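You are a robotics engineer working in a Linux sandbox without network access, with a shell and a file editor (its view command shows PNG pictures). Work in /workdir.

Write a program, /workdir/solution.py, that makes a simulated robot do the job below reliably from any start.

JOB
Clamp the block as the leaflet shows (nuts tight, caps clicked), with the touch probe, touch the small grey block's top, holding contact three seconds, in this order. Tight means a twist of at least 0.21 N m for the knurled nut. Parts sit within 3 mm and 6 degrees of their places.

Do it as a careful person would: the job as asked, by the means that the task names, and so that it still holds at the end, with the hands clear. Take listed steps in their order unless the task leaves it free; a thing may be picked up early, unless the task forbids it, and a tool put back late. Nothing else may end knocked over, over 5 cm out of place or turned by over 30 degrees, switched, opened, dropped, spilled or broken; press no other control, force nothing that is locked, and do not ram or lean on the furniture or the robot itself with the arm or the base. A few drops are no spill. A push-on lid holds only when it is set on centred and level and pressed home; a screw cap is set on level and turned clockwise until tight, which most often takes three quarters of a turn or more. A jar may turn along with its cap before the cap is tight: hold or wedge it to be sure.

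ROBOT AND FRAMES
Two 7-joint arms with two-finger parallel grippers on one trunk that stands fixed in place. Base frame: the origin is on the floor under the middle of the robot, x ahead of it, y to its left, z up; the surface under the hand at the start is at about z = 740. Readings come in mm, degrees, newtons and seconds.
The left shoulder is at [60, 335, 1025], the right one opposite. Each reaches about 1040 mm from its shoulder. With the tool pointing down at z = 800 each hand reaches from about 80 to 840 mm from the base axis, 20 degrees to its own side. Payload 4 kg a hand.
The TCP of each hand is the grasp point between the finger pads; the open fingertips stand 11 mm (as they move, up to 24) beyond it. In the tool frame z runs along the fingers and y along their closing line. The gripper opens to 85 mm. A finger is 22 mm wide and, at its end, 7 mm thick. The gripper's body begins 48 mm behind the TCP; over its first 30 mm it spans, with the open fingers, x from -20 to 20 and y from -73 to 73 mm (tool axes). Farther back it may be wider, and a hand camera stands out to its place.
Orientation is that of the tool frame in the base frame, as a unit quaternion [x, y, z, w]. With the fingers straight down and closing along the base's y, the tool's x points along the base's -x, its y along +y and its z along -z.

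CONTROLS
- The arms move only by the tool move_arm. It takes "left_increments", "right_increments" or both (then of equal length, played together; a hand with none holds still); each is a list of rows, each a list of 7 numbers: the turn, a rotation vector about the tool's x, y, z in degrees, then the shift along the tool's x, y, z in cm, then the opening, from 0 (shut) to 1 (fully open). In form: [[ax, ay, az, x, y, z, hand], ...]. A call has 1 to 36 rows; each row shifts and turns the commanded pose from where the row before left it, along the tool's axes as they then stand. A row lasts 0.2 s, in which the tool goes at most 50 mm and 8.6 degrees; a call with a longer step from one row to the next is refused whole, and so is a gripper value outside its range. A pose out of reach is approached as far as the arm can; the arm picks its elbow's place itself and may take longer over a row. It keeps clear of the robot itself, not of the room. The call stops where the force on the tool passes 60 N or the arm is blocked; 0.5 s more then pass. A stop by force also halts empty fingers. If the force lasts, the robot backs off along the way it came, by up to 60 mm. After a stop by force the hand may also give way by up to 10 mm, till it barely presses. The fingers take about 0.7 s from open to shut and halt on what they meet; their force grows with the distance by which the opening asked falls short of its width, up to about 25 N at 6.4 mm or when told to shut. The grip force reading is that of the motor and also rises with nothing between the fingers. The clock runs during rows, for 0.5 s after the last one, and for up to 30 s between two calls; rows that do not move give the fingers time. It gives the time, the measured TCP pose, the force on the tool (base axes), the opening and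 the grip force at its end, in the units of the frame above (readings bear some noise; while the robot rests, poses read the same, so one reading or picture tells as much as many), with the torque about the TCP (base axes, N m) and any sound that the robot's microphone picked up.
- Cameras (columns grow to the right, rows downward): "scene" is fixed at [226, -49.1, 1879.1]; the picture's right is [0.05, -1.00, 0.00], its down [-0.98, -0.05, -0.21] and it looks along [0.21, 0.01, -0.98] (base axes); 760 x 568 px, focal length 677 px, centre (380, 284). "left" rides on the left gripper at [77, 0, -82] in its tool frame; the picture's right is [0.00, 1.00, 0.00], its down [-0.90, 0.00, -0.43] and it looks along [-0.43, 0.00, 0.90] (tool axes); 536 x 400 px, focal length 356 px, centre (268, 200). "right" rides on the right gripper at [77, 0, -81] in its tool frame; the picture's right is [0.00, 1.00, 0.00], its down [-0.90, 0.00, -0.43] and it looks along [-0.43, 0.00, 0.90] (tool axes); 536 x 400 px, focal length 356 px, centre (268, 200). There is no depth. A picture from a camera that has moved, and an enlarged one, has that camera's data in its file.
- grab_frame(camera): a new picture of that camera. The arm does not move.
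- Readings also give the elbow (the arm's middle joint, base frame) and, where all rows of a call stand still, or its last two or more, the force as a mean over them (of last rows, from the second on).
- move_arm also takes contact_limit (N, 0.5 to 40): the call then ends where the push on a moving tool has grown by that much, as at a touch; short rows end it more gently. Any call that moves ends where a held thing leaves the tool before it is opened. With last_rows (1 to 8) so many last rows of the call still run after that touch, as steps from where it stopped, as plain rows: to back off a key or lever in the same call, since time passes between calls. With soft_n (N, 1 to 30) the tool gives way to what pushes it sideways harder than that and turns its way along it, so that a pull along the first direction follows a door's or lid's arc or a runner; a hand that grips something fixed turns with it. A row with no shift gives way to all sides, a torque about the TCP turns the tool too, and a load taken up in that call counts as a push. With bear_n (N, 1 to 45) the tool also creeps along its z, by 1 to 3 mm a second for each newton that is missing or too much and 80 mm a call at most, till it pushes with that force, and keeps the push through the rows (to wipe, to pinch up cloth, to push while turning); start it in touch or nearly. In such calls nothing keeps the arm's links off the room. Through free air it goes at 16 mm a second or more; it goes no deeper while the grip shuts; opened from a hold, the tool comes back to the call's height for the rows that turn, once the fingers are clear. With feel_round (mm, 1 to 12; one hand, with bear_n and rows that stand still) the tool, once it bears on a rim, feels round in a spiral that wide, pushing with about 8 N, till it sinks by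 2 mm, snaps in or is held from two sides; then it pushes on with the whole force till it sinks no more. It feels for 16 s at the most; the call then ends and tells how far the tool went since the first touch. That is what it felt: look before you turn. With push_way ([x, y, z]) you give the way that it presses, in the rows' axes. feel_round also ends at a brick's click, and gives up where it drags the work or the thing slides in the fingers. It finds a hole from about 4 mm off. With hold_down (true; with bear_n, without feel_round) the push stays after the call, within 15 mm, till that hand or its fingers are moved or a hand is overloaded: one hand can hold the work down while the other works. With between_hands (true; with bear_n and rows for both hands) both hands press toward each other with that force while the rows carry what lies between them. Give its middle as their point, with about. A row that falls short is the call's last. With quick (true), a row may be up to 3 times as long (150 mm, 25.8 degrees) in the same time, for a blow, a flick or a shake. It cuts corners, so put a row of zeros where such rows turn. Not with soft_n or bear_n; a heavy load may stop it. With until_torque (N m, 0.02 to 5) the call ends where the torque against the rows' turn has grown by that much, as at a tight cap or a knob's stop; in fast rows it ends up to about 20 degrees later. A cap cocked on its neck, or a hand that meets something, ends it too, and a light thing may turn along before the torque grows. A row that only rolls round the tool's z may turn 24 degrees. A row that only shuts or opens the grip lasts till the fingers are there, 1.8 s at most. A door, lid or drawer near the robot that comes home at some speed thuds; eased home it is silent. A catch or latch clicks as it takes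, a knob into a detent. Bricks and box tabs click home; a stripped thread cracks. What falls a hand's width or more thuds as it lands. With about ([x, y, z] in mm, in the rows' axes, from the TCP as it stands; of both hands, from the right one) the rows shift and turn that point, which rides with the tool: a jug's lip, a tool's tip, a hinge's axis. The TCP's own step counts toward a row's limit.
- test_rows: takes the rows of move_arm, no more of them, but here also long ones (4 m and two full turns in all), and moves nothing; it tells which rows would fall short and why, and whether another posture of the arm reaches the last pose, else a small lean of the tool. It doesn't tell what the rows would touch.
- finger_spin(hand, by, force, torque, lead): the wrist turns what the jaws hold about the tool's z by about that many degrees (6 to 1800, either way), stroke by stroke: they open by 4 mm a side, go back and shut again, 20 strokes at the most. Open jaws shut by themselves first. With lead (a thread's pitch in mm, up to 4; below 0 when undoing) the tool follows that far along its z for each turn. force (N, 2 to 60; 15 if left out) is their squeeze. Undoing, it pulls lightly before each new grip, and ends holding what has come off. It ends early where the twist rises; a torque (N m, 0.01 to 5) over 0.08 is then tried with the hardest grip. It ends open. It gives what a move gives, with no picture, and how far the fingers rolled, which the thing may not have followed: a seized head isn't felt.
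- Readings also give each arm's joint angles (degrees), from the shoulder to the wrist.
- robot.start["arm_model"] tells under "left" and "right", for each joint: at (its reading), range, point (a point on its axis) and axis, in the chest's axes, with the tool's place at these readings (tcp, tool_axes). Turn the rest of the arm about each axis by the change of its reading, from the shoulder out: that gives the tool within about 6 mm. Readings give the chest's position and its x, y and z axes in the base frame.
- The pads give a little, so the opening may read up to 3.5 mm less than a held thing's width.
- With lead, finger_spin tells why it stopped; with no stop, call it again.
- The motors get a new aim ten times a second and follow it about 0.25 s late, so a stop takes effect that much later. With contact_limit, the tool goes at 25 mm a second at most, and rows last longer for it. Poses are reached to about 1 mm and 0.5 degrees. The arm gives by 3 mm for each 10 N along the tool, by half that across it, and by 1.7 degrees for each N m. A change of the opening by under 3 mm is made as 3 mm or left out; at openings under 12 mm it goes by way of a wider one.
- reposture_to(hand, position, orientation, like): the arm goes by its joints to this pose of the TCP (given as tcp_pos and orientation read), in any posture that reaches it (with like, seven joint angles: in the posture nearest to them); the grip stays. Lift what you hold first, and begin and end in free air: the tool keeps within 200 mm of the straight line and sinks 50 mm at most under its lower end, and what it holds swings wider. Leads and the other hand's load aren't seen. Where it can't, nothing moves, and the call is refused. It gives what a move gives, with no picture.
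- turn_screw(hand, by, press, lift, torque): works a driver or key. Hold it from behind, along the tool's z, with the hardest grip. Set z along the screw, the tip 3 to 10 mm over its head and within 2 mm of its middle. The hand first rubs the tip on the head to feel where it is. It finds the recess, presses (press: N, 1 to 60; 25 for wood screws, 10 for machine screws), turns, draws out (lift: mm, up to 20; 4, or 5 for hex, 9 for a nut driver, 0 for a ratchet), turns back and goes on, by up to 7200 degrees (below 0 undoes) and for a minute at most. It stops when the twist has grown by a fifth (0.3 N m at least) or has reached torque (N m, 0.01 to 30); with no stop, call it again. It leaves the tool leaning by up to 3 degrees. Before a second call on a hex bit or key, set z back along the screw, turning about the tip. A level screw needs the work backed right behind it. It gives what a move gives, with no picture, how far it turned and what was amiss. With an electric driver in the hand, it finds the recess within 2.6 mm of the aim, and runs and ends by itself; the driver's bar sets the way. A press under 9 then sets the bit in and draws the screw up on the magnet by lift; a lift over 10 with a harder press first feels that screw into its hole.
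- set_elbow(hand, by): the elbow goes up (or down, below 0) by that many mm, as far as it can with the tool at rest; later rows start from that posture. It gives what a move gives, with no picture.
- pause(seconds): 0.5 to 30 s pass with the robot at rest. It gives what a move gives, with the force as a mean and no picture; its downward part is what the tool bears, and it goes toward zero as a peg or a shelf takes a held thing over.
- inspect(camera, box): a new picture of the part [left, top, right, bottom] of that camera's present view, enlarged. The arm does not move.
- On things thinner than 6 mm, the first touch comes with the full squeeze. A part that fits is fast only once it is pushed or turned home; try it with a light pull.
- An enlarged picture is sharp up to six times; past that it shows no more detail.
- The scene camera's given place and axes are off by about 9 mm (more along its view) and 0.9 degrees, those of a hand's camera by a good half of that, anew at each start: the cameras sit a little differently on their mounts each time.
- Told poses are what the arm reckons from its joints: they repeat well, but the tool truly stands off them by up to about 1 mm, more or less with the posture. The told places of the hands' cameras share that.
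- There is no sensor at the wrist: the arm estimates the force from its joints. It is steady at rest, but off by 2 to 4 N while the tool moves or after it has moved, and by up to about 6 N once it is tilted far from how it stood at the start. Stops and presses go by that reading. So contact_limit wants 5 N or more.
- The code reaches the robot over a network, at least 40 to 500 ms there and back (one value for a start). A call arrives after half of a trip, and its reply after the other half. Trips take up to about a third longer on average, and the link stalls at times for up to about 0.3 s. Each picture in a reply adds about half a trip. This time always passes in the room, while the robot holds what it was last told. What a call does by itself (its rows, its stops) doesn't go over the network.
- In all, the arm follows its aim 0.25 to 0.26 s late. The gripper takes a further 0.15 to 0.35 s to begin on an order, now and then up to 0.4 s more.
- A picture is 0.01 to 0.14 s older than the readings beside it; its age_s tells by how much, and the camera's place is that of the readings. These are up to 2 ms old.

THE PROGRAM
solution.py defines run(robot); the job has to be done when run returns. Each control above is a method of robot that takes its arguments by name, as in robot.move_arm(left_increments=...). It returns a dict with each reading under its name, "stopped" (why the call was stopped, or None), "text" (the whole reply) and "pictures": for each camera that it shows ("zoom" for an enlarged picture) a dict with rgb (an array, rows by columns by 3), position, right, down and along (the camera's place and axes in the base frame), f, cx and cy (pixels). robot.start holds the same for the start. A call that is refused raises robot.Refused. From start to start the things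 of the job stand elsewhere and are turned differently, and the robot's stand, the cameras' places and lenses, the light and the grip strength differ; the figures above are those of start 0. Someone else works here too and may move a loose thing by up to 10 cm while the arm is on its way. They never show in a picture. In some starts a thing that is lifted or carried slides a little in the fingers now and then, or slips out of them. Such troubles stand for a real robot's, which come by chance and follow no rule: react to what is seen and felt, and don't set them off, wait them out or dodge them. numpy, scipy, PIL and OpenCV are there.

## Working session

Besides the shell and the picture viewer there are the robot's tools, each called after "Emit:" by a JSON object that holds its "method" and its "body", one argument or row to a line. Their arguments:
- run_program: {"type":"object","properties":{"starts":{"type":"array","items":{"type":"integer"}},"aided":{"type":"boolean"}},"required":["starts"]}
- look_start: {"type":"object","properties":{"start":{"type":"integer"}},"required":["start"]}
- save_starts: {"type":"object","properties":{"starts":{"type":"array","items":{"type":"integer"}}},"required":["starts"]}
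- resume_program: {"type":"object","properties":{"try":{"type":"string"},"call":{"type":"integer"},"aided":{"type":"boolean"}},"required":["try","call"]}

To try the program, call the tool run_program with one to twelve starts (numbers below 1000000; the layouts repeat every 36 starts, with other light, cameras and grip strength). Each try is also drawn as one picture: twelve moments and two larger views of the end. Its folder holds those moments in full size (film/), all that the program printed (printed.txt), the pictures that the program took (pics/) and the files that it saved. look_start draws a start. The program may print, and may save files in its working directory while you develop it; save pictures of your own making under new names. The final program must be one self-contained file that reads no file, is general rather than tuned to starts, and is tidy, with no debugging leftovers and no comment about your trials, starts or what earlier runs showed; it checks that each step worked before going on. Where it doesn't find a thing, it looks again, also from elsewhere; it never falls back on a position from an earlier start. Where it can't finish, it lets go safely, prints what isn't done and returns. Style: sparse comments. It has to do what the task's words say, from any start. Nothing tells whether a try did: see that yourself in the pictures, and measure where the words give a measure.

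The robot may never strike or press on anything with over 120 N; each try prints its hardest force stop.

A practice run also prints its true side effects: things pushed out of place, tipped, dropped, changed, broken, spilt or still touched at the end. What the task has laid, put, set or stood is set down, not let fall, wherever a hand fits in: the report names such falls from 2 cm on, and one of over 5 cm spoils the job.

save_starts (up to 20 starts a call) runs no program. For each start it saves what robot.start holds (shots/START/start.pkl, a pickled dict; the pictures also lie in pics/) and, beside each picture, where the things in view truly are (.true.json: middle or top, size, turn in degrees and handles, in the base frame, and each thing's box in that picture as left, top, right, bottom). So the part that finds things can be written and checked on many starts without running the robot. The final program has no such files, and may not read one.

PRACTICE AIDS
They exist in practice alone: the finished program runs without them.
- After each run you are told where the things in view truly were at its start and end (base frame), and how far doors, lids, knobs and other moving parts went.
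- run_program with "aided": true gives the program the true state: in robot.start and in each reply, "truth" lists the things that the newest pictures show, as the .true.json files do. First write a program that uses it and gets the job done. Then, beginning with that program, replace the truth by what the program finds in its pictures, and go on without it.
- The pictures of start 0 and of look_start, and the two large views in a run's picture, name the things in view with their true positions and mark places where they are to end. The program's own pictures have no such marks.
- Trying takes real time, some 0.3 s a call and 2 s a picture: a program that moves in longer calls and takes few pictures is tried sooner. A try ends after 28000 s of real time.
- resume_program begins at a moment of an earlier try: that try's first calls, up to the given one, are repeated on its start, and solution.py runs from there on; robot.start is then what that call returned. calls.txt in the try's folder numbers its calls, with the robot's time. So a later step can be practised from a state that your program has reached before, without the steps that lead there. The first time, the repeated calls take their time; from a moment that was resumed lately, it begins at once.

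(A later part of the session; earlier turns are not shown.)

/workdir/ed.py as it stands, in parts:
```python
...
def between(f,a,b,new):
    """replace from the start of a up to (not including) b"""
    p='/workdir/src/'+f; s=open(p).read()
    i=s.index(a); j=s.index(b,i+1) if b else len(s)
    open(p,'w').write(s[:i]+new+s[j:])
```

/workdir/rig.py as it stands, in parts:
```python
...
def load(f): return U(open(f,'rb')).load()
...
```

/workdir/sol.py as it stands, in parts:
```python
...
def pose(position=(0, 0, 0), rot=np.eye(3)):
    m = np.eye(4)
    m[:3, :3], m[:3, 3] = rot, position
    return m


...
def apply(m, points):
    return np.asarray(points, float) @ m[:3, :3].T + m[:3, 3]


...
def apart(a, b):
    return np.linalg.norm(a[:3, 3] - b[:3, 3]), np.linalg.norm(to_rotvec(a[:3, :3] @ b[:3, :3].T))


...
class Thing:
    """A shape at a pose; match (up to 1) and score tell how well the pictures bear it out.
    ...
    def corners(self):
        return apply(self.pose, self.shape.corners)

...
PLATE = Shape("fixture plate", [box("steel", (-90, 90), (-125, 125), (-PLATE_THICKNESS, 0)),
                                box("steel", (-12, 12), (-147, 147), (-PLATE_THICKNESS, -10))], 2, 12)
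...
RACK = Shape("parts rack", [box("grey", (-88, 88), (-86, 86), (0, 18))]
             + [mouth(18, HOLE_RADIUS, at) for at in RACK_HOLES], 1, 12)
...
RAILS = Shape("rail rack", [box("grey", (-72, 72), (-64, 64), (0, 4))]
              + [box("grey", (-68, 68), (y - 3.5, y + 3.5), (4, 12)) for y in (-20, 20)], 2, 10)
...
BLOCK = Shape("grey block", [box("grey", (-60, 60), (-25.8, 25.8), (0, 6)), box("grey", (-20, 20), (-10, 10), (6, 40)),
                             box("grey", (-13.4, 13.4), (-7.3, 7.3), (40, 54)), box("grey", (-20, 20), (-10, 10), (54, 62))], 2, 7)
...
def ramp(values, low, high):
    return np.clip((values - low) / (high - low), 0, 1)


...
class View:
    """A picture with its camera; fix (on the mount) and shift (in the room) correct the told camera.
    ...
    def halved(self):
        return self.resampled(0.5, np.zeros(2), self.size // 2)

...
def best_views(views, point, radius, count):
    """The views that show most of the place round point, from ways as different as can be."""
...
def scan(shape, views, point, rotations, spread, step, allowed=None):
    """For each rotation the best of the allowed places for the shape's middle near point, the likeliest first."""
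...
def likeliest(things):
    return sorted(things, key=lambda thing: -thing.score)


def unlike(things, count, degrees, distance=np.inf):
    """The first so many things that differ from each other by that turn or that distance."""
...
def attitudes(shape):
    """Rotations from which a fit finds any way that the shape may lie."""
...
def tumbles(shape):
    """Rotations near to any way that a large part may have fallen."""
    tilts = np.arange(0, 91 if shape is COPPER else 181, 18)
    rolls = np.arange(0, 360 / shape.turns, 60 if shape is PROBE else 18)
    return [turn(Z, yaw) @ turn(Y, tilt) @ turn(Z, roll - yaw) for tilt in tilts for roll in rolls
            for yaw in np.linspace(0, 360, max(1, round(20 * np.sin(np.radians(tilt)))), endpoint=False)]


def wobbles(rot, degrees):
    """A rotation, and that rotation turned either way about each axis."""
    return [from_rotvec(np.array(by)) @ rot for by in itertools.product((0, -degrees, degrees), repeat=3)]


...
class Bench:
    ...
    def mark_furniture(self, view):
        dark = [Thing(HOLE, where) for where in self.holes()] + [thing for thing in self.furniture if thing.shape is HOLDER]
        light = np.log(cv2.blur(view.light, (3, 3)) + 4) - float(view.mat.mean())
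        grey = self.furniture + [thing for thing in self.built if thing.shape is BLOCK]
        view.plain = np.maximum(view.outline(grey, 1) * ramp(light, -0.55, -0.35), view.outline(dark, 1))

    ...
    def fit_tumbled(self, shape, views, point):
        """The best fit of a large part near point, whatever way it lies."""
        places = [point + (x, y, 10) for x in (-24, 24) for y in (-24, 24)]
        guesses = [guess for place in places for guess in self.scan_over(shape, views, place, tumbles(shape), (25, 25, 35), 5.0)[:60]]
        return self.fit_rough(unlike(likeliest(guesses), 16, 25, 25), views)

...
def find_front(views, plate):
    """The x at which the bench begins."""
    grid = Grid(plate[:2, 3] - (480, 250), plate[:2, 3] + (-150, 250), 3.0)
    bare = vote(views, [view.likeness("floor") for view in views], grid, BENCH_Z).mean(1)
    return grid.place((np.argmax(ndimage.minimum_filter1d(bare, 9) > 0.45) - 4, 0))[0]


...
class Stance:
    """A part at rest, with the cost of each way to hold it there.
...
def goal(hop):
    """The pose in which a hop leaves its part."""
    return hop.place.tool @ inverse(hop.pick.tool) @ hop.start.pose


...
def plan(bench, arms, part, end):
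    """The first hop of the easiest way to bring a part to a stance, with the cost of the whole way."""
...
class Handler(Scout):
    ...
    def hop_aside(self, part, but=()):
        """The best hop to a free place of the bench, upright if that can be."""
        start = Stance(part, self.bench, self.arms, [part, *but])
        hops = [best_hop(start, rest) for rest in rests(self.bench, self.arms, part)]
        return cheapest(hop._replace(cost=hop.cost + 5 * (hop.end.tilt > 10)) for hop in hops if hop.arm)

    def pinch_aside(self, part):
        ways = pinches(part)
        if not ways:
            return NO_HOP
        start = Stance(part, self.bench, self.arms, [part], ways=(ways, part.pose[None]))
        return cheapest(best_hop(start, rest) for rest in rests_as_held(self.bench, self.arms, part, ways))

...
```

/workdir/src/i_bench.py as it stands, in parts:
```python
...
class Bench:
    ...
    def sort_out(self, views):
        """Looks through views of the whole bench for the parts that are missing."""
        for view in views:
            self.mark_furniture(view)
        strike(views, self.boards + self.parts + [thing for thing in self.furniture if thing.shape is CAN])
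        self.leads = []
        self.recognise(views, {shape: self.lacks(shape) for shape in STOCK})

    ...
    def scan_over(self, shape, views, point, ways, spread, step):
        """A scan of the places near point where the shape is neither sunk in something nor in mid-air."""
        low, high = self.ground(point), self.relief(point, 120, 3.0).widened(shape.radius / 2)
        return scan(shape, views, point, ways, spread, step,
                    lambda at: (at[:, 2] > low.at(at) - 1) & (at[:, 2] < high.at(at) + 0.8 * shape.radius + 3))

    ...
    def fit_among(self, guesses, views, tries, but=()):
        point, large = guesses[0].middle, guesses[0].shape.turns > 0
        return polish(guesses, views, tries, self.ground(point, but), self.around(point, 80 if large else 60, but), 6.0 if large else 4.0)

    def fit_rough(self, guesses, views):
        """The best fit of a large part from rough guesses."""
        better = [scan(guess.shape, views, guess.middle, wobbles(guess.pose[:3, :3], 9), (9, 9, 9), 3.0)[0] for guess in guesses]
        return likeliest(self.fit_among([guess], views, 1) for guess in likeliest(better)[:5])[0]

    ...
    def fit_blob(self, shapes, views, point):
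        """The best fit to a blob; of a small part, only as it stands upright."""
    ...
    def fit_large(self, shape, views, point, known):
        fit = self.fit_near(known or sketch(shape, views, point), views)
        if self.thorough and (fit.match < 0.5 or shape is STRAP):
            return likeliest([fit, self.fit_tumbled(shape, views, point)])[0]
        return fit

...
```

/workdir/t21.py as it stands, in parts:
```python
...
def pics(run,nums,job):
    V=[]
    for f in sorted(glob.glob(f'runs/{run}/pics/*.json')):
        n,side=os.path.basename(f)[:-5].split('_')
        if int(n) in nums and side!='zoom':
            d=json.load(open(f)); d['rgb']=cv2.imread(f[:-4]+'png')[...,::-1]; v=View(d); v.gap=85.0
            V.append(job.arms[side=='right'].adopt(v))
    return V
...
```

```bash
cd /workdir && cat src/l_hands.py src/m_job.py
```

```text
# ---------------------------------------------------------------- handling parts

class Handler(Scout):
    """Takes parts up and sets them down."""

    def doubt(self, arm, part, reason):
        """Backs away from a part that is not as it seemed and looks at it anew."""
        self.rise(arm)
        part.failed.append(arm.now[:3, 1])
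        self.examine(FAMILY[part.shape], part.middle, part)
        raise Mishap(f"{part.shape.name}: {reason}")

    def sight(self, arm, part):
        """The part as the hand's camera sees it from above."""
        view = arm.look(part.middle, part.shape.radius + 12)
        self.bench.mark_furniture(view)
        others = self.bench.around(part.middle, 60, [part])
        seen = refine(part, [view], others, slack=(5, 5, 0, 0, 0, 5 if part.shape.turns or part.tilt > 10 else 0))
        judge(seen, [Witness(view, part.shape, seen.middle, 2)], others)
        note("sight", seen, seen.middle - part.middle, show=([view], [seen], part.middle, part.shape.radius + 10))  #dev
        if np.linalg.norm(seen.middle - part.middle) > 4 or seen.match < 0.25:
            if len(part.failed) < 2:
                self.doubt(arm, part, "not where it was")
            return part
        return seen

    def grasp(self, hop):
        arm, part, grip = hop.arm, hop.start, hop.grip
        self.travel(arm, hop.pick.tool, hop.pick.opening)
        seen = self.sight(arm, part)
        ideal = seen.pose @ inverse(part.pose) @ hop.pick.tool
        tool = shifted(ideal, hop.pick.rise * Z)
        over = max(seen.corners[:, 2].max() - apply(tool, finger_points(grip.width))[:, 2].min(), 0)
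        up = Z - tool[2, 1] * tool[:3, 1]
        self.go(arm, shifted(tool, (over + 6) * up / up[2]), step=25, rest=1)
        stopped = arm.glide(shifted(tool, -1.2 * (part.shape is WASHER) * Z), step=4, contact_limit=9)
        note("down", stopped, arm.now[:3, 3] - tool[:3, 3], arm.force)  #dev
        if stopped and arm.now[2, 3] > tool[2, 3] + 1.5:
            self.doubt(arm, part, "the fingers met something")
        arm.glide(gap=0)
        note("shut", arm.gap, grip.width, arm.now[:3, 3] - tool[:3, 3], arm.force)  #dev
        if not (grip.width - 4 if grip.firm else EMPTY_GAP) < arm.gap < grip.width + 2:
            arm.glide(gap=hop.pick.opening)
            self.doubt(arm, part, "the fingers did not close on it")
        self.bench.parts.remove(part)
        arm.load = Thing(part.shape, shifted(inverse(ideal) @ seen.pose, apply(inverse(arm.now), ideal[:3, 3]) * (1, 0, 1)))

    def pick(self, hop):
        note("hop", hop)  #dev
        self.grasp(hop)
        self.go(hop.arm, shifted(hop.arm.aim, 20 * Z), step=6)

    def check_load(self, arm):
        """Measures how the part sits between the pads, where it may have slid; False if it cannot be made out."""
        shape, axes = arm.load.shape, arm.now[:3, :3]
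        held = Thing(shape, arm.now @ arm.load.pose)
        view = arm.look(held.middle, shape.radius + 14)
        witness = Witness(view, shape, held.middle, 25, shaded=True)
        if shape is PROBE:
            held = refine(held, [view], reaches=(5, 4, 3, 2), slack=(0, 0, 0, 0, 0, 15), axes=held.pose[:3, :3])
        seen = judge(refine(held, [view], slack=(1.5, 0.4, 0.7, 0.3, 1.0, 0.3), axes=axes), [witness])
        rough = Witness(view, shape, held.middle, 25, 1.5, shaded=True)
        slides = np.arange(2, 24, 1.0)[:, None] * -Z
        guesses = [pose(held.middle + slide, turn(axes[:, 1], lean)) @ shifted(held.pose, -held.middle)
                   for slide in [0 * Z, *slides] for lean in ((0, -8, 8, -16, 16) if shape.turns else (0,))]
        slid = Thing(shape, max(guesses, key=lambda where: rough.verdict(where, ())[0]))
        slid = judge(refine(slid, [view], slack=(1.0, 0.4, 4, 0.3, 3.0, 0.3), axes=axes), [witness])
        best = slid if slid.score > seen.score + 0.15 * abs(seen.score) else seen
        load = Thing(shape, inverse(arm.now) @ best.pose)
        note("load", round(seen.match, 2), round(slid.match, 2), load.middle - arm.load.middle, to_rotvec(load.pose[:3, :3] @ arm.load.pose[:3, :3].T), arm.gap, show=([view], [best], held.middle, held.shape.radius + 12))  #dev
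        if best.match > 0.25:
            arm.load = load
        return best.match > 0.25

    def let_go(self, arm, opening):
        arm.load = None
        arm.glide(gap=opening)
        self.go(arm, shifted(arm.aim, 15 * Z), step=6)
        self.rise(arm)

    def set_down(self, hop):
        """Puts the load on the bench, and enters it among the parts as it then lies."""
        arm, part = hop.arm, Thing(hop.start.shape, goal(hop))
        self.travel(arm, hop.place.tool)
        known = self.check_load(arm) and hop.grip.firm
        tool = part.pose @ inverse(arm.load.pose) if known else hop.place.tool
        tool = shifted(tool, max(hop.place.tool[2, 3] + hop.place.rise - tool[2, 3], -0.8) * Z)
        self.go(arm, shifted(tool, (10 if known else 30) * Z), step=25, rest=1)
        stopped = arm.glide(tool, step=1.5, contact_limit=6)
        note("set down", stopped, arm.now[:3, 3] - tool[:3, 3], arm.force)  #dev
        early = stopped and arm.now[2, 3] > tool[2, 3] + 3
        self.bench.parts.append(part)
        self.let_go(arm, hop.place.opening)
        if not known or early or part.tilt > 10 or hop.place.rise > 2:
            self.examine(FAMILY[part.shape], part.middle, part)

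    def drop_off(self, arm):
        """Sets down what the hand still holds, at a free place, as it is held."""
        held = Thing(arm.load.shape, arm.now @ arm.load.pose)
        grip = Grip(inverse(arm.load.pose), round(arm.gap), firm=False)
        holds = [rest.hold(arm, 0) for rest in rests_as_held(self.bench, [arm], held, [grip])]
        place = min(holds, key=lambda hold: hold.cost)
        if place.cost == np.inf:
            spot = self.bench.free_spots(held)[0]
            tool = resting(held.shape, spot, held.pose[:3, :3]).pose @ grip.tool
            rise = max(BENCH_Z + 1 - apply(tool, hand_points(arm, grip.width))[:, 2].min(), 0)
            place = Hold(0, tool, grip.width + 10, rise)
        self.set_down(Hop(0, arm, grip, held, Hold(0, arm.now, 0, 0), None, place))

    def recover(self):
        """Leaves the hand at work empty and in free air, whatever went before."""
        arm = self.busy
        if arm and arm.load:
            load, arm.load = arm.load, None
            arm.glide(gap=0)
            if arm.gap > EMPTY_GAP:
                arm.load = load
            else:
                self.stale = True
        if arm:
            self.rise(arm)
        if arm and arm.load:
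            self.drop_off(arm)

    def move(self, hop):
        self.pick(hop)
        self.set_down(hop)

    def covers(self, part):
        """The loose parts that lie over a part."""
        grid = Grid(part.middle[:2] - 80, part.middle[:2] + 80, 1.0)
        return [other for other in self.bench.around(part.middle, part.shape.radius, [part]) if other in self.bench.parts
                and other.middle[2] > part.middle[2] and Relief([other], grid).widened(-1.5).under(part) < -3]

    def hop_aside(self, part, but=()):
        """The best hop to a free place of the bench, upright if that can be."""
        start = Stance(part, self.bench, self.arms, [part, *but])
        hops = [best_hop(start, rest) for rest in rests(self.bench, self.arms, part)]
        return cheapest(hop._replace(cost=hop.cost + 5 * (hop.end.tilt > 10)) for hop in hops if hop.arm)

    def pinch_aside(self, part):
        ways = pinches(part)
        if not ways:
            return NO_HOP
        start = Stance(part, self.bench, self.arms, [part], ways=(ways, part.pose[None]))
        return cheapest(best_hop(start, rest) for rest in rests_as_held(self.bench, self.arms, part, ways))

    def ways_aside(self, part):
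        """Hops that bring a part to a free place or make way for that, the best first."""
        for cover in self.covers(part):
            yield from self.ways_aside(cover)
        if self.covers(part):
            return
        yield self.hop_aside(part)
        near = [other for other in self.bench.around(part.middle, 50, [part]) if other in self.bench.parts and not self.covers(other)]
        near.sort(key=lambda other: other.distance(part.middle))
        if near and self.hop_aside(part, near).arm:
            yield from map(self.hop_aside, near)
        yield self.pinch_aside(part)
        yield from map(self.hop_aside, near)
        yield from map(self.pinch_aside, near)

    def put_aside(self, parts):
        """One move toward having one of the parts on a free place of the bench."""
        for part in parts:
            for hop in self.ways_aside(part):
                if hop.arm:
                    return self.move(hop)
        self.examine(FAMILY[parts[0].shape], parts[0].middle, parts[0])
        raise Mishap(f"{parts[0].shape.name}: no grip fits")

    def loose(self, shape):
        """The loose parts of a shape; looks for them if none is known."""
        if not any(part.shape is shape for part in self.bench.parts):
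            self.search()
        parts = [part for part in self.bench.parts if part.shape is shape]
        if not parts:
            raise Mishap(f"{shape.name}: not found")
        return parts

    def last_hop(self, parts, end, **options):
        """The hop that brings one of the parts to end; where it takes more than one, makes the first and returns None."""
        hops = [plan(self.bench, self.arms, part, Stance(end, self.bench, self.arms, [part], **options))
                for part in parts if not self.covers(part)]
        hop = cheapest(hop._replace(cost=hop.cost + 2 * (hop.arm is not self.busy)) for hop in hops if hop.arm)
        if hop.end is end:
            return hop
        if hop.arm:
            self.move(hop)
        else:
            self.put_aside(parts)
        return None


# ---------------------------------------------------------------- the job

THREAD_PITCH = 1.25
THREAD_LENGTH = 7.0
NUT_TORQUE = 0.35
CAP_BORE = 9.8
TOUCH_FORCE = 6.0
TOUCH_SECONDS = 4.0
DROPS = {PIN: 8.0, POST: 8.0, WASHER: 6.0}


class Seat(Thing):
    """Where a part goes; it has lead mm to travel after it meets the hole, the stud or the pins."""

    def __init__(self, shape, plate, place, lead, yaw=0):
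        super().__init__(shape, plate @ pose(place, turn(Z, yaw)))
        self.lead, self.tried = lead, False

    def takes(self, part):
        """Whether a part is in this seat or has begun to go in."""
        off = part.middle - self.middle
        return (part.shape is self.shape and np.linalg.norm(off[:2]) < 2.2 and -2.5 < off[2] < self.lead - 2
                and turned(self.shape, part.pose, self.pose) < (3.5 if self.shape.turns else 10))

    def holds(self, part):
        return self.takes(part) and part.middle[2] < self.middle[2] + 1.8


def leaflet(plate):
    """The leaflet's steps, each with its seats."""
    def on_studs(shape, z):
        return [Seat(shape, plate, (0, 2 * PITCH * way, z), STUD_HEIGHT - z, -90 * way) for way in (1, -1)]
    base = COPPER.height + 6
    washer = base + STRAP.height
    return [[Seat(PIN, plate, (x, y, -STEM_LENGTH), STEM_LENGTH) for x in (PITCH, -PITCH) for y in (PITCH, -PITCH)],
            on_studs(BUSH, 0),
            [Seat(COPPER, plate, (0, 0, 0), PIN.height - STEM_LENGTH, 90)],
            [Seat(BLOCK, plate, (0, 0, COPPER.height), PIN.height - STEM_LENGTH - COPPER.height, 90)],
            [Seat(POST, plate, (0, 3 * PITCH * way, -STEM_LENGTH), STEM_LENGTH) for way in (1, -1)],
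            on_studs(STRAP, base), on_studs(WASHER, washer), on_studs(NUT, washer + WASHER.height),
            on_studs(CAP, STUD_HEIGHT - CAP_BORE)]


class Fitter(Handler):
    """Builds the fixture and probes the block."""

    def __init__(self, robot):
        super().__init__(robot)
        self.touched, self.probe_home = False, None

    @cached_property
    def steps(self):
        return leaflet(self.bench.plate)

    def open_steps(self):
        steps = [[seat for seat in step if seat not in self.bench.built] for step in self.steps]
        return [step for step in steps if step]

    def in_the_way(self, seat):
        """Loose parts on the plate that must go before this seat is filled; pins and bushes may wait for their turn."""
        found = []
        for part in self.bench.parts:
            corners = apply(inverse(self.bench.plate), part.corners)
            on_plate = np.any((np.abs(corners[:, :2]) < (88, 123)).all(1))
            waits = part.shape in (PIN, BUSH) and np.linalg.norm((part.middle - seat.middle)[:2]) > 14 + part.shape.radius
            if on_plate and not waits:
                found.append(part)
        return sorted(found, key=lambda part: part.shape is seat.shape)

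    def align(self, hop):
        """Brings the load over its seat; gives the tool pose that would seat it."""
        arm, seat = hop.arm, hop.end
        self.go(arm, shifted(goal(hop) @ inverse(arm.load.pose), (seat.lead + 20) * Z), step=25, rest=1)
        self.check_load(arm)
        view = arm.look()
        note("built", [(thing.shape.name[-4:], round(float(judge(Thing(thing.shape, thing.pose), [Witness(view, thing.shape, thing.middle, 2)], self.bench.around(thing.middle, 60, [thing])).match), 2)) for thing in self.bench.built])  #dev
        strike([view], self.bench.around(seat.middle, 200, self.bench.furniture[:1]) + [Thing(seat.shape, arm.now @ arm.load.pose)])
        error = plate_error(view, self.bench.plate)
        note("plate error", error)  #dev
        return shifted(goal(hop), 0 if error is None else error) @ inverse(arm.load.pose)

    def feed(self, arm, tool, lead, rise):
        """Lowers the load to rise mm over its seat, or till it is stopped; tells how far short it is."""
        for height, step, limit in ((lead - 4, 1.4, 7), (rise + 3, 3, 9), (rise or -1.5, 1, 7)):
            if tool[2, 3] + height < arm.aim[2, 3]:
                stopped = arm.glide(shifted(tool, height * Z), step=step, contact_limit=limit)
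                note("feed", stopped, arm.now[:3, 3] - tool[:3, 3], arm.force)  #dev
                if stopped:
                    break
        return arm.now[2, 3] - tool[2, 3] - rise

    def insert(self, hop):
        """Puts the load into its seat, by feel if it catches; gives the tool pose at which it is home."""
        arm, seat = hop.arm, hop.end
        play = {NUT: THREAD_LENGTH, CAP: 2}.get(seat.shape, 0) + 2.5
        for attempt in range(3):
            tool = self.align(hop)
            rise = max(hop.place.tool[2, 3] + hop.place.rise - tool[2, 3], 0) * (hop.place.rise > 0)
            self.go(arm, shifted(tool, (seat.lead + 5) * Z), step=6, rest=1)
            short = self.feed(arm, tool, seat.lead, rise)
            if short > play and attempt:
                arm.glide(rest=4, bear_n=10, feel_round=3, push_way=(-Z @ arm.now[:3, :3]).tolist())
                note("felt", arm.now[:3, 3] - tool[:3, 3], arm.force, arm.reply["text"].splitlines()[-3:])  #dev
                tool = shifted(tool, (arm.now - tool)[:3, 3] * (1, 1, 0))
                short = self.feed(arm, tool, seat.lead, rise)
            if short < play:
                return tool
        raise Mishap(f"{seat.shape.name}: does not go in")

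    def tighten(self, arm, tool):
        """Runs the nut down till the twist is reached."""
        for _ in range(6):
            stopped = arm.call("finger_spin", by=1800, lead=THREAD_PITCH, torque=NUT_TORQUE)
            note("spin", arm.now[:3, 3] - tool[:3, 3], arm.gap, arm.force, arm.torque, stopped, arm.reply["text"].splitlines()[-4:])  #dev
            arm.load, arm.opening = None, arm.gap
            if "torque asked" in (stopped or ""):
                return True
            self.go(arm, pose(tool[:3, 3] + 2 * Z, arm.aim[:3, :3]), step=2)
        return False

    def click(self, arm):
        """Presses the cap harder and harder till it is heard to snap on."""
        for force in (12, 20, 28):
            if "snap" not in arm.heard:
                arm.glide(rest=8, bear_n=force)
                note("press", arm.now[:3, 3], arm.force)  #dev
        return "snap" in arm.heard

    def finish(self, hop, tool):
        """Fastens a nut or a cap, lets go and looks whether the part sits right."""
        arm, seat = hop.arm, hop.end
        fast = self.tighten(arm, tool) if seat.shape is NUT else seat.shape is not CAP or self.click(arm) or seat.tried
        seat.tried = True
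        self.let_go(arm, max(hop.place.opening, arm.gap))
        view = arm.look(seat.middle, seat.shape.radius + 12)
        others = self.bench.around(seat.middle, 60)
        seen = refine(seat, [view], others, slack=(0.6, 0.6, 3, 0, 0, 3))
        judge(seen, [Witness(view, seat.shape, seen.middle, 2)], others)
        note("confirm", seen, seen.middle - seat.middle, fast, show=([view], [seen], seat.middle, seat.shape.radius + 10))  #dev
        if not (fast and seen.match > 0.3 and seat.holds(seen)):
            seen = self.examine(FAMILY[seat.shape], seat.middle, seat)
            if not (fast and seen and seat.holds(seen)):
                raise Mishap(f"{seat.shape.name}: not home")
            self.bench.parts.remove(seen)
        self.bench.built.append(seat)

    def settle(self, seat, part):
        """Finishes a part that is found on its stud or in its hole."""
        if seat.holds(part) and seat.shape not in (NUT, CAP):
            self.bench.parts.remove(part)
            self.bench.built.append(seat)
            return
        stance = Stance(seat, self.bench, self.arms, [part], plumb=True)
        hop = best_hop(stance, stance)
        if not hop.arm:
            self.put_aside([part])
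            return
        off = part.middle - seat.middle
        self.grasp(hop._replace(start=part, pick=hop.pick._replace(tool=shifted(hop.pick.tool, off))))
        tool = shifted(hop.arm.now, -off[2] * Z)
        hop.arm.heard = ""
        if self.feed(hop.arm, tool, seat.lead, 0) > 2.5 and seat.shape not in (NUT, CAP):
            raise Mishap(f"{seat.shape.name}: stuck")
        self.finish(hop, tool)

    def fill(self, seat):
        """One move toward filling an empty seat."""
        found = self.in_the_way(seat)
        if len(found) > 1 or found and found[0].shape is not seat.shape:
            self.put_aside(found[:1])
            return
        hop = self.last_hop(found or self.loose(seat.shape), seat, drop=DROPS.get(seat.shape, 1.0),
                            plumb=seat.shape in (BUSH, WASHER, NUT, CAP))
        if hop:
            self.pick(hop)
            self.travel(hop.arm, hop.place.tool)
            hop.arm.heard = ""
            self.finish(hop, self.insert(hop))

    def build(self):
        """One move toward the leaflet's next step; True once all are done."""
        for step in self.open_steps()[:1]:
            begun = [(seat, part) for seat in step for part in self.bench.parts if seat.takes(part)]
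            if begun:
                self.settle(*begun[0])
            elif any(part.shape is step[0].shape for part in self.bench.parts):
                self.fill(step[0])
            else:
                self.loose(step[0].shape)
        return not self.open_steps()

    def hold_contact(self, arm, tool):
        """Lowers the probe's tip onto the block and keeps it there; False if the contact did not last."""
        self.go(arm, shifted(tool, 12 * Z), step=6, rest=1)
        arm.glide(shifted(tool, 6 * Z), step=1.5, contact_limit=6)
        free = arm.bearing(1.0)
        stopped = arm.glide(shifted(tool, -5 * Z), step=1, contact_limit=6)
        note("touch", stopped, arm.now[:3, 3] - tool[:3, 3], free, arm.force)  #dev
        if abs(arm.now[2, 3] - tool[2, 3]) > 4:
            return False
        for _ in range(8):
            if arm.bearing(0.5) > free + TOUCH_FORCE:
                forces = [arm.bearing(TOUCH_SECONDS / 4) for _ in range(4)]
                note("held", arm.now[:3, 3] - tool[:3, 3], free, forces, show=([arm.look()], [Thing(PROBE, arm.now @ arm.load.pose)], None, 0))  #dev
                return min(forces) > free + 0.6 * TOUCH_FORCE and arm.gap > EMPTY_GAP
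            self.go(arm, shifted(arm.aim, -0.6 * Z))
        return False

    def probe(self):
        """One move toward touching the block's top; True once that is done."""
        if self.touched:
            return True
        parts = self.loose(PROBE)
        self.probe_home = self.probe_home or parts[0]
        hop = self.last_hop(parts, Seat(PROBE, self.bench.plate, (0, 0, COPPER.height + BLOCK.height), 5))
        if hop:
            self.pick(hop)
            self.travel(hop.arm, hop.place.tool)
            self.touched = any(self.hold_contact(hop.arm, self.align(hop)) for _ in range(3))
            self.go(hop.arm, shifted(hop.arm.aim, 15 * Z), step=5)
            self.set_down(hop._replace(place=hop.pick))
        return self.touched

    def put_back(self):
        """One move toward having the probe where it lay; True once it is there."""
        part, home = self.loose(PROBE)[0], self.probe_home
        if np.linalg.norm(part.middle - home.middle) < 25 and angle(part.pose[:3, 2], home.pose[:3, 2]) < 18:
            return True
        hop = self.last_hop([part], home, drop=3.0)
        if hop:
            self.move(hop)
        return False

    def persist(self, action):
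        """Repeats an action until it says that it is done, for as long as the work gets on."""
        moves, mishaps, built, last = 0, 0, 0, "no headway"
        while moves < 30 and mishaps < 9:
            try:
                self.recover()
                if self.stale:
                    self.search()
                if action():
                    return
            except (Mishap, ValueError, IndexError) as mishap:
                note("MISHAP", mishap, "" if isinstance(mishap, Mishap) else __import__("traceback").format_exc())  #dev
                mishaps, last = mishaps + 1, mishap
            moves += 1
            if self.bench and len(self.bench.built) > built:
                moves, mishaps, built = 0, 0, len(self.bench.built)
                checkpoint(self)  #dev
        raise Mishap(last)

    def withdraw(self):
        """Sets down what a hand still holds and takes the hands away from the work."""
        for _ in range(3):
            try:
                self.recover()
                if self.busy:
                    self.park(self.busy)
                return
            except (Mishap, ValueError, IndexError) as mishap:
                print(f"While taking the hands away: {mishap}")

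    def not_done(self):
        steps = [f"{len(step)} x {step[0].shape.name}" for step in self.open_steps()] if self.bench else ["the fixture"]
        return steps + ["the touch with the probe"] * (not self.touched) or ["putting the probe back"]


def run(robot):
    fitter = Fitter(robot)
    try:
        for action in (fitter.survey, fitter.build, fitter.probe, fitter.put_back):
            fitter.persist(action)
            checkpoint(fitter)  #dev
    except Mishap as mishap:
        print(f"Not done: {', '.join(fitter.not_done())} ({mishap})")
    fitter.withdraw()
```

```bash
cd /workdir && cat rig.py devsol.py build.py ed.py lg && cat t21.py t22.py t24.py t14.py t18.py data.py
```

```text
"""dev harness: logging, pictures, checkpoints"""
import os; os.environ['OPENBLAS_NUM_THREADS']='1'
import sys,time,pickle,io,traceback
import sol
from sol import *
from dev import draw
from tile import tile
cv2.setNumThreads(1)
np.set_printoptions(precision=2,suppress=True,linewidth=200)
SH={v.name:v for v in vars(sol).values() if isinstance(v,Shape)}
Thing.__repr__=lambda t:'<%s %s t%d h%d m%.2f>'%(t.shape.name.split()[-1],np.round(t.middle,1).tolist(),t.tilt,heading(t.pose[:3,0] if t.shape.turns and t.shape is not PROBE else t.pose[:3,2]),t.match)
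def hoprepr(h):
    if h.arm is None: return 'NO_HOP'
    f=lambda o:'(c%.1f yaw%d tilt%d open%.0f rise%.1f)'%(o.cost,heading(o.tool[:3,0]),angle(o.tool[:3,2],-Z),o.opening,o.rise)
    return '%.1f %s grip %d c%.1f %s %s -> %s %s'%(h.cost,h.arm.side,angle(h.grip.tool[:3,2],-Z),h.grip.cost,h.start,f(h.pick),h.end,f(h.place))
Hop.__repr__=hoprepr
class Spy:
    def __init__(s,robot,n=0): s._r=robot; s.start=robot.start; s.Refused=robot.Refused; s.n=n; s.t=0; s.truth={}
    def __getattr__(s,name):
        def call(**kw):
            s.n+=1; o=getattr(s._r,name)(**kw); s.t=o.get('time',s.t)
            if 'truth' in o: s.truth=o['truth']['things'] if isinstance(o['truth'],dict) else o['truth']
            for l in o['text'].splitlines():
                if 'sound' in l.lower() or 'heard' in l.lower(): note('   >>',l)
            return o
        return call
R=None; T0=time.time(); NP=[0]
def pack(v):
    w=View.__new__(View); w.__dict__.update({k:x for k,x in v.__dict__.items() if k not in('light','contrast','tones')})
    w.free=w.free.astype(np.uint8); w.plain=w.plain.astype(np.float16); return w
def unpack(v):
    v.free=v.free.astype(np.float32); v.plain=v.plain.astype(np.float32); return v
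def note(*a,show=None):
    tag=''
    if show:
        views,things,pt,r=show; NP[0]+=1; tag='[n%03d]'%NP[0]; os.makedirs('n',exist_ok=True)
        tile([draw(v,things,crop=None if pt is None else (pt,r,300)) for v in views],'n/%03d.jpg'%NP[0],4)
        dump(([pack(v) for v in views],things,pt,a[0]),'n/%03d.pkl'%NP[0])
    print('%d %.0f/%.0f/%.0f'%(R.n,R.t,time.time()-T0,time.process_time()) if R else '',*a,tag,flush=True)
sol.note=note
class P(pickle.Pickler):
    def persistent_id(s,o):
        if isinstance(o,Shape) and SH.get(o.name) is o: return o.name
        if isinstance(o,Spy): return 'robot'
class U(pickle.Unpickler):
    def persistent_load(s,k): return R if k=='robot' else SH[k]
def dump(o,f):
    with open(f,'wb') as h: P(h).dump(o)
def load(f): return U(open(f,'rb')).load()
def begin(robot,n=0):
    global R
    R=Spy(robot,n); sys.stdout=open('log.txt','w'); return R
def checkpoint(job,extra=None):
    dump((job,extra),'c%d.pkl'%R.n); note('== checkpoint',R.n)
sol.checkpoint=checkpoint
def restore(robot,run,n):
    begin(robot,n); return load('/workdir/runs/%s/c%d.pkl'%(run,n))
import sys; sys.path.insert(0,'/workdir')
import rig, sol, traceback
def run(robot):
    try: sol.run(rig.begin(robot))
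    except Exception: print(traceback.format_exc())
import glob,sys,re
src=''.join(open(f).read() for f in sorted(glob.glob('/workdir/src/*.py')))
open('/workdir/sol.py','w').write(src)
final=''.join(l for l in src.splitlines(True) if not l.rstrip().endswith('#dev'))
open('/workdir/final.py','w').write(final)
import sys
def sub(f,a,b,n=1):
    p='/workdir/src/'+f; s=open(p).read()
    assert s.count(a)>=1,(f,a[:60])
    assert n==0 or s.count(a)==n,(f,a[:60],s.count(a))
    open(p,'w').write(s.replace(a,b))
def between(f,a,b,new):
    """replace from the start of a up to (not including) b"""
    p='/workdir/src/'+f; s=open(p).read()
    i=s.index(a); j=s.index(b,i+1) if b else len(s)
    open(p,'w').write(s[:i]+new+s[j:])
#!/bin/bash
grep -E '^[0-9]+ [0-9]+/|Error|Mishap|NOT' runs/$1/log.txt | grep -v ' time: ' | sed -E 's/stopped in row ([0-9]+) \((left|right) hand\): /STOP\1 /; s/; the commanded pose [a-z ,'"'"']*//; s/the force on the tool changed by as much as was asked/touch/; s/ +/ /g; s/\[ /[/g; s/^([0-9]+) ([0-9]+)\/[0-9]+\/[0-9]+/\1 \2/' | cut -c1-${2:-200}
from rig import *
import json,glob
def pics(run,nums,job):
    V=[]
    for f in sorted(glob.glob(f'runs/{run}/pics/*.json')):
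        n,side=os.path.basename(f)[:-5].split('_')
        if int(n) in nums and side!='zoom':
            d=json.load(open(f)); d['rgb']=cv2.imread(f[:-4]+'png')[...,::-1]; v=View(d); v.gap=85.0
            V.append(job.arms[side=='right'].adopt(v))
    return V
if __name__=='__main__':
    job,_=load('runs/016_start9/c340.pkl'); B=job.bench
    V=pics('016_start9',range(396,442),job)
    B.parts=[p for p in B.parts if p.shape is not BLOCK]
    for v in V: B.mark_furniture(v)
    for p0 in ([595,-19,785],[530,10,785]):
      p0=np.array(p0,float)
      ch=[V[2],V[3],V[4]]
      t=time.process_time()
      G=likeliest([g for x in (-30,30) for y in (-30,30) for g in scan(BLOCK,ch,p0+(x,y,0),tumbles(BLOCK),(36,36,24),6.0)[:60]])
      G=unlike(G,16,25,25); print(time.process_time()-t,len(tumbles(BLOCK)))
      H=[scan(BLOCK,ch,g.middle,wobbles(g.pose[:3,:3],9),(9,9,9),3.0)[0] for g in G]
      for g,h in zip(G,H): print(g,round(g.score),h,round(h.score))
      H=likeliest(H); print(time.process_time()-t)
      best=polish(H,ch,3,B.ground(H[0].middle),B.around(H[0].middle,80),6.0); print(best,time.process_time()-t)
    tile([draw(v,[best],crop=(best.middle,90,400)) for v in ch],'v/a.png',3)
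from t21 import *
job,_=load('runs/016_start9/c340.pkl'); B=job.bench; B.thorough=True
V=pics('016_start9',range(396,442),job); B.front=find_front([v.halved() for v in V],B.plate); print(B.front)
B.parts=[p for p in B.parts if p.shape not in (BLOCK,)]
for v in V: B.mark_furniture(v)
for p in ([555,-45,786],[585,-20,786],[535,-65,786]):
    p=np.array(p,float)
    for n in (3,4):
      for step in (6.,8.):
        ch=best_views(V,p,30,n); t=time.process_time()
        G=B.scan_over(BLOCK,ch,p,tumbles(BLOCK),(32,32,48),step)[:2]
        f=B.fit_rough(G[:1],ch)
        print([V.index(c) for c in ch],step,[(g,round(g.score)) for g in G],f,round(time.process_time()-t,1))
from t21 import *
job,_=load('runs/016_start9/c340.pkl'); B=job.bench; B.thorough=True
V=pics('016_start9',range(396,442),job)
for v in V: B.mark_furniture(v)
p=np.array([559,-40,793.]); ims=[]
for k in (2,3,4,14):
    w=Witness(V[k],BLOCK,p,20,6.0); v=w.view; ways=v.edge_ways(1.7); f=Witness(V[k],BLOCK,p,20,0).view
    hsv=np.dstack([(np.degrees(np.arctan2(ways[1],ways[0]))%360/2),np.full(ways[0].shape,255),255*np.hypot(*ways)]).astype(np.uint8)
    g=lambda a:np.dstack([np.clip(a,0,255).astype(np.uint8)]*3)
    for im in (f.rgb[...,::-1],g(127+127*f.evidence('grey')),g(127+127*f.tones[0]),cv2.cvtColor(hsv,cv2.COLOR_HSV2BGR)): ims.append(cv2.resize(im,(280,250),interpolation=cv2.INTER_NEAREST))
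tile(ims,'v/a.png',4)
from data import *
import sys
NAME={'locating pin':PIN,'heel post':POST,'brass bush':BUSH,'thick washer':WASHER,'knurled nut':NUT,'spatter cap':CAP,'small strap clamp':STRAP,'copper chill plate':COPPER,'small grey block':BLOCK}
def mosaic(V,P,things,step=1.0):
    g=Grid(P[:2,3]-(320,440),P[:2,3]+(330,460),step); pts=g.points(750); best=np.zeros(g.shape); im=np.zeros(g.shape+(3,),np.float32)
    for v in V:
        d=pts-v.eye; w=v.level(v.free0,g,750)*(-d[...,2]/np.linalg.norm(d,axis=2))**4; m=w>best; best[m]=w[m]; im[m]=v.level(v.rgb,g,750)[m]
    im=np.ascontiguousarray(im[::-1,::-1,::-1].astype(np.uint8))
    for t in things:
        for p in t.shape.solids:
            c=np.array(g.shape)-1-g.cell(apply(t.pose,p.corners)); cv2.polylines(im,[cv2.convexHull(np.round(c[:,::-1]*8).astype(np.int32))],True,(255,0,255) if t.match>.4 else (0,0,255),1,cv2.LINE_AA,3)
        c=(np.array(g.shape)-1-g.cell(t.middle))[::-1].astype(int)
        if t.shape in STOCK: cv2.putText(im,'%s %d'%(t.shape.name.split()[-1][:4],100*t.match),(c[0]+10,c[1]-10),0,.5,(0,0,0),1,cv2.LINE_AA)
    return im
def one(st,show=True):
    V,P,T=load(st)
    for v in V: v.free0=v.free.copy()
    t0=time.process_time(); B=Bench(P,V); t1=time.process_time(); F=B.parts; t2=time.process_time()
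    out='%d: furn %s boards %d (%.1fs, %.1fs) '%(st,[(t.shape.name[:5],(t.pose[:2,3]-P[:2,3]).round().astype(int).tolist(),round(float(t.match),2)) for t in B.furniture if t.shape in(RACK,RAILS,HOLDER,CAN)],len(B.boards),t1-t0,t2-t1) if show else '%d: %.0fs'%(st,t2-t0)
    seen=set()
    for t in T:
        k=(t['name'],tuple(t['centre']))
        if t['name'] not in NAME or k in seen: continue
        seen.add(k); c=[f for f in F if f.shape is NAME[t['name']]]
        f=min(c,key=lambda f:np.linalg.norm(f.middle-t['centre'])) if c else None
        if f is None or np.linalg.norm(f.middle-t['centre'])>20:
            L=[l for l in B.leads if NAME[t['name']] in l[1]]; d=[np.linalg.norm((l[2]-t['centre'])[:2]) for l in L]; r=[i for i,x in enumerate(d) if x<(45 if NAME[t['name']].turns else 15)]
            out+=' [%s t%d lead %s]'%(t['name'].split()[-1],t['tilt'],'%d %.2f'%(r[0],L[r[0]][0]) if r else 'NONE '+str(t['centre'])); continue
        e=f.middle-t['centre']; dt=f.tilt-t['tilt']
        if f.shape is BUSH: dt=min(abs(dt),abs(180-f.tilt-t['tilt']))
        if np.linalg.norm(e)>3.5 or abs(dt)>12: out+='\n    BAD %s %s tilt %d: err %s tilt %d m%.2f'%(t['name'],t['centre'],t['tilt'],e.round(),f.tilt,f.match)
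    out+=' lack '+' '.join('%s%d'%(s.name.split()[-1],n-sum(f.shape is s for f in F)) for s,n in STOCK.items() if n!=sum(f.shape is s for f in F))
    pickle.dump([(l[0],[s.name for s in l[1]],l[2]) for l in B.leads],open(f'v/leads{st}.pkl','wb'))
    pickle.dump([(f.shape.name,f.pose,f.match) for f in F],open(f'v/found{st}.pkl','wb'))
    B.find_clutter(V); im=mosaic(V,P,B.furniture+B.boards+F); g=Grid(P[:2,3]-(320,440),P[:2,3]+(330,460),1.0); h=(B.clutter.at(g.points(0))-740)[::-1,::-1]
    im[h>0,2]=np.clip(140+h[h>0],0,255); im[h>0,1]//=2
    for c in peaks(np.ascontiguousarray(h)+cv2.blur(np.ascontiguousarray(h),(31,31))/100,30,12,1): cv2.putText(im,'%d'%h[c],(c[1]-10,c[0]),0,.5,(255,255,255),1)
    cv2.imwrite(f'v/m{st}.png',im); return out
if __name__=='__main__':
    from multiprocessing import Pool
    sts=[int(a) for a in sys.argv[1:]] or list(RUNS)
    cv2.setNumThreads(1)
    with Pool(2) as p:
        for o in p.starmap(one,[(s,True) for s in sts]): print(o)
    tile([f'v/m{s}.png' for s in sts[:4]],'v/a.png',2)
from rig import *
import data
st=int(sys.argv[1])
V,P_,T=data.load(st); B=Bench(P_,V); B.find_clutter(V)
class Rb: start=pickle.load(open(f'shots/{st}/start.pkl','rb'))
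job=Fitter(Rb); job.bench=B
print([len(grips(s)) for s in STOCK],len(BODY_POINTS),len(finger_points(16)))
print([(int(angle(g.tool[:3,2],-Z)),round(g.cost,1)) for g in grips(PROBE)])
B.parts=[p for p in B.parts if not(abs(p.middle[0]-P_[0,3])<95 and abs(p.middle[1]-P_[1,3])<130)]
for p in B.parts[3::4]:
    t=time.time(); h=job.pinch_aside(p); print('pinch %.1fs'%(time.time()-t),h,h.grip and h.grip.width)
for step in job.steps+[[Seat(PROBE,P_,(0,0,68),5)]]:
    for seat in step:
        t=time.time()
        hs=[plan(B,job.arms,p,Stance(seat,B,job.arms,[p],drop=DROPS.get(seat.shape,1.0), plumb=seat.shape in (BUSH, WASHER, NUT, CAP))) for p in B.parts if p.shape is seat.shape]
        if hs:
            h=min(hs,key=lambda h:h.cost); print('%.1fs'%(time.time()-t),h, h.arm and 'tips %.1f'%apply(h.grip.tool,Z*fingertip(h.grip.width))[2])
            if h.arm: B.parts.remove(h.start)
        B.built.append(seat)
import os; os.environ['OPENBLAS_NUM_THREADS']='1'
from dev import *
import glob
from tile import tile
RUNS={int(f.split('start')[1].split('/')[0]):f for f in sorted(glob.glob('/workdir/runs/01[23]_start*/survey.pkl'))}
def load(st):
    D,plate,T=pickle.load(open(RUNS[st],'rb')); c=f'/workdir/v/cal{st}.pkl'
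    if not os.path.exists(c): pickle.dump({s:calibrate([View(d) for d in D if d['side']==s],plate) for s in SIDES},open(c,'wb'))
    F=pickle.load(open(c,'rb')); P=F['left'][1]; V=[]
    for d in D:
        v=View(d,F[d['side']][0],P[:3,3]-F[d['side']][1][:3,3]); v.side,v.gap=d['side'],d['gap']; V.append(v)
        v.free[v.outline([Thing(fingers(round(v.gap)),v.told@inverse(MOUNT))],3)]=0
    for s in SIDES:
        m=np.median([mat_tone(v.rgb) for v in V if v.side==s],0)
        for v in V:
            if v.side==s: v.mat=m
    return V,P,T
```

```bash
cd /workdir && cat > t25.py <<'EOF'
from t21 import *
job,_=load('runs/016_start9/c340.pkl'); B=job.bench; B.thorough=True
V=pics('016_start9',range(396,442),job); B.front=find_front([v.halved() for v in V],B.plate)
B.parts=[p for p in B.parts if p.shape not in (BLOCK,)]
for v in V: B.mark_furniture(v)
old=View.evidence
def ev1(s,c):
    if c!='grey': return old(s,c)
    light,red,yellow,vivid,hue,green=s.tones
    lit=ramp(vivid,0.3,0.2)*(1-green)
    return np.maximum(old(s,c),(lit-1)*s.free)
mode=sys.argv[1]
if mode!='0': View.evidence=ev1
print(B.plate[:3,3])
for p in ([555,-45,776],[595,-20,776],[535,-85,776],[640,40,776]):
    p=np.array(p,float)
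    ch=best_views(V,p,30,3); t=time.process_time()
    f=B.fit_tumbled(BLOCK,ch,p)
    print(mode,p,[V.index(c) for c in ch],f,round(f.score),round(time.process_time()-t,1),flush=True)
EOF
(python3 t25.py 0 > v/o0.txt &  python3 t25.py 1 > v/o1.txt; wait); cat v/o0.txt v/o1.txt; ./lg 016_start9 220 | grep -n -B6 -A6 'slipped' | head -60
```

```text
[594.74 -18.87 758.  ]
0 [555. -45. 776.] [3, 4, 14] <block [558.8, -40.2, 793.6] t88 h107 m0.32> 192 19.8
0 [595. -20. 776.] [3, 4, 2] <block [558.8, -40.1, 793.4] t88 h107 m0.33> 193 19.3
0 [535. -85. 776.] [3, 14, 10] <block [558.6, -40.2, 793.3] t88 h107 m0.35> 194 23.8
0 [640.  40. 776.] [2, 4, 3] <block [643.2, 4.4, 783.6] t158 h89 m-0.04> -17 21.0
[594.74 -18.87 758.  ]
1 [555. -45. 776.] [3, 4, 14] <block [558.8, -40.2, 793.6] t88 h107 m0.33> 195 20.0
1 [595. -20. 776.] [3, 4, 2] <block [558.8, -40.1, 793.4] t88 h107 m0.33> 197 19.2
1 [535. -85. 776.] [3, 14, 10] <block [558.6, -40.2, 793.3] t88 h107 m0.35> 197 21.6
1 [640.  40. 776.] [2, 4, 3] <block [643.2, 4.4, 783.6] t158 h89 m-0.02> -10 21.4
12-83 169 load 0.67 0.69 [0.07 -0. 0.54] [0. 0.35 -0. ] 29.9 [n006]
13-85 174 set down None [1.08 -0.79 -0.08] [0.9 0.7 -0.2] 
14-88 178 hop 10.0 left grip 0 c0.0 <pin [492.8, -67.5, 760.5] t0 h-50 m0.66> (c0.0 yaw-45 tilt0 open27 rise0.0) -> <pin [629.7, 16.1, 763.5] t0 h0 m1.00> (c0.0 yaw-30 tilt0 open27 rise0.0) 
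15-90 181 sight <pin [492.7, -67.4, 760.5] t0 h-49 m0.53> [-0.19 0.08 -0. ] [n007]
16-92 185 down None [-0.23 0.41 0.47] [-0.5 0.3 -0.8] 
17-93 187 shut 16.0 16 [0.47 -0.89 0.47] [-0.4 0.4 -1.1] 
18:96 192 MISHAP locating pin: slipped out of the hand 
19-142 262 search [<plate [564.8, -236.0, 754.4] t0 h89 m0.81>, <probe [712.3, -65.0, 752.7] t90 h88 m0.71>, <clamp [391.7, -59.5, 746.0] t0 h36 m0.78>, <clamp [825.3, -274.0, 746.0] t0 h-28 m0.79>, <washer [613.3, 198.3, 7
20-142 262 hop 12.0 left grip 0 c0.0 <pin [616.9, 10.2, 778.5] t0 h-168 m0.71> (c0.0 yaw-30 tilt0 open27 rise0.0) -> <pin [629.7, 16.1, 763.5] t0 h0 m1.00> (c0.0 yaw-30 tilt0 open27 rise0.0) 
21-145 269 sight <pin [616.9, 10.4, 778.5] t0 h-96 m0.56> [0.02 0.22 -0. ] [n008]
22-147 273 down None [-0.6 0.47 -0.52] [-0.9 0.7 0.7] 
23-148 274 shut 15.6 16 [-0.5 0.77 -0.32] [-0.9 1. 1. ] 
24-153 280 load 0.54 0.52 [-0.76 -0.05 0.1 ] [-0.01 -0.58 -0. ] 15.6 [n009]
--
122-340 600 confirm <plate [595.6, -18.7, 759.6] t0 h89 m0.73> [0.91 0.13 -1.37] True [n036]
123-340 600 == checkpoint 340 
124-340 600 hop 11.4 right grip 0 c0.0 <block [676.8, -289.7, 772.4] t4 h83 m0.41> (c1.2 yaw83 tilt4 open31 rise0.0) -> <block [594.7, -18.9, 795.0] t0 h90 m1.00> (c0.2 yaw90 tilt0 open31 rise0.0) 
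125-342 603 sight <block [677.6, -290.3, 772.4] t4 h83 m0.42> [0.87 -0.57 -0. ] [n037]
126-344 607 down None [0.92 0.52 -0.91] [-2.1 -0.5 -0.1] 
127-345 609 shut 20.1 20 [0.72 0.72 0.39] [-2.4 -0.1 0.1] 
128:348 614 MISHAP grey block: slipped out of the hand 
129-400 704 examine [254.74 316.13 775. ] <block [203.7, 281.9, 787.2] t16 h91 m0.11> [35, 37, 35] [n038]
130-406 713 examine [578.74 379.13 789. ] <block [581.1, 416.6, 771.8] t0 h18 m-0.51> [35, 35, 37] [n039]
131-411 722 off track left (np.float64(109.07600950965112), np.float64(25.9650021345895)) ["left joints allow a turn about the tool's z of: [310.0, -100.0]", 'chest position: [-0.1, 0.0, 1024.8]', 'chest axes: [[1.0, 0.0, 0.
132-416 735 examine [254.74 70.13 775. ] <block [214.5, 58.4, 768.0] t16 h89 m0.00> [35, 36, 37] [n040]
133-417 737 off track left (np.float64(84.73569162882221), np.float64(11.233779284886676)) ["left joints allow a turn about the tool's z of: [20.0, -60.0]", 'chest position: [-0.1, 0.0, 1024.8]', 'chest axes: [[1.0, 0.0, 0.0
134-420 739 MISHAP reposture_to was refused: it found no way there; nothing moved 
```

```bash
cd /workdir && python3 - <<'EOF'
from ed import *
between('i_bench.py','    def outlines(self, shape, views):','    def fit_among(','''    def tiles(self, size):
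        """Points on the plate and the racks, no more than size apart."""
        for top in [thing for thing in self.furniture if thing.shape in (PLATE, RACK, RAILS)]:
            half = top.shape.pieces[0].corners.max(0)
            steps = [np.linspace(-end, end, 2 * int(2 * end / size) + 3)[1::2] for end in half[:2] + 20]
            yield from (apply(top.pose, (x, y, half[2] + 16)) for x, y in itertools.product(*steps))

    def outlines(self, shape, views):
        """Places on and beside the furniture where a shape's outline shows, for where its colour does not stand out."""
        ways = attitudes(shape) if self.thorough else [np.eye(3)]
        found = []
        for point in self.tiles(110 if shape.turns else 62):
            chosen = best_views(views, point, 30, 3 if shape.turns else 4)
            if chosen and not shape.turns:
                found += self.scan_over(shape, chosen, point, ways, (30, 30, 48 if self.built else 24), 2.0)[:1]
            elif chosen and all(fit.match < 0.3 for fit in found):
                found.append(self.fit_tumbled(shape, chosen, point))
        for guess in unlike(likeliest(found), 6, np.inf, shape.radius):
            chosen = best_views(views, guess.middle, 0.6 * shape.radius, 4)
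            if chosen:
                fit = self.fit_among([guess], chosen, 1)
                yield fit.middle, 0.05 + 2 * max(fit.match - 0.2, 0)

''')
between('i_bench.py','    def fit_rough(','    def fit_blob(','''    def fit_tumbled(self, shape, views, point):
        """The best fit of a large part near point, whatever way it lies."""
        places = [point + (x, y, 10) for x in (-24, 24) for y in (-24, 24)]
        rough = [guess for place in places for guess in self.scan_over(shape, views, place, tumbles(shape), (25, 25, 35), 5.0)[:60]]
        finer = [scan(shape, views, guess.middle, wobbles(guess.pose[:3, :3], 9), (9, 9, 9), 3.0)[0]
                 for guess in unlike(likeliest(rough), 16, 25, 25)]
        return likeliest(self.fit_among([guess], views, 1) for guess in likeliest(finer)[:5])[0]

''')
EOF
python3 build.py; cat > t26.py <<'EOF'
from t21 import *
job,_=load('runs/016_start9/c340.pkl'); B=job.bench; B.thorough=True
V=pics('016_start9',range(396,442),job); B.front=find_front([v.halved() for v in V],B.plate)
B.parts=[p for p in B.parts if p.shape not in (BLOCK,)]
t=time.process_time(); B.sort_out(V); print(time.process_time()-t,[(round(float(l[0]),2),l[1][0].name,l[2].round()) for l in B.leads])
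l=B.leads[0]; ch=best_views(V,l[2],30,3)
f=B.fit_large(BLOCK,ch,l[2],None); print(f); B.parts.append(f)
seat=job.steps[3][0]
for k in range(3):
    t=time.process_time()
    h=plan(B,job.arms,f,Stance(seat,B,job.arms,[f])); print(time.process_time()-t,h)
    if not h.arm: print('aside',job.hop_aside(f),job.pinch_aside(f)); break
    if h.end is seat: break
    B.parts.remove(f); f=Thing(BLOCK,goal(h)); B.parts.append(f)
EOF
python3 t26.py
```

```text
51.58755095 [(0.37, 'grey block', array([559., -40., 793.])), (0.31, 'grey block', array([615., 145., 747.])), (0.27, 'grey block', array([ 561., -419.,  747.])), (0.27, 'grey block', array([ 366., -419.,  754.])), (0.25, 'grey block', array([ 612., -419.,  754.])), (0.23, 'grey block', array([ 468., -419.,  747.])), (0.22, 'grey block', array([615., 196., 754.])), (0.05, 'grey block', array([ 571., -160.,  754.]))]
<block [558.8, -40.2, 793.6] t88 h107 m0.31>
1.5655342400000052 27.7 left grip 45 c6.4 <block [558.8, -40.2, 793.6] t88 h107 m0.31> (c7.2 yaw20 tilt43 open47 rise0.0) -> <block [594.7, -18.9, 795.0] t0 h90 m1.00> (c4.1 yaw-179 tilt45 open51 rise0.0)
```

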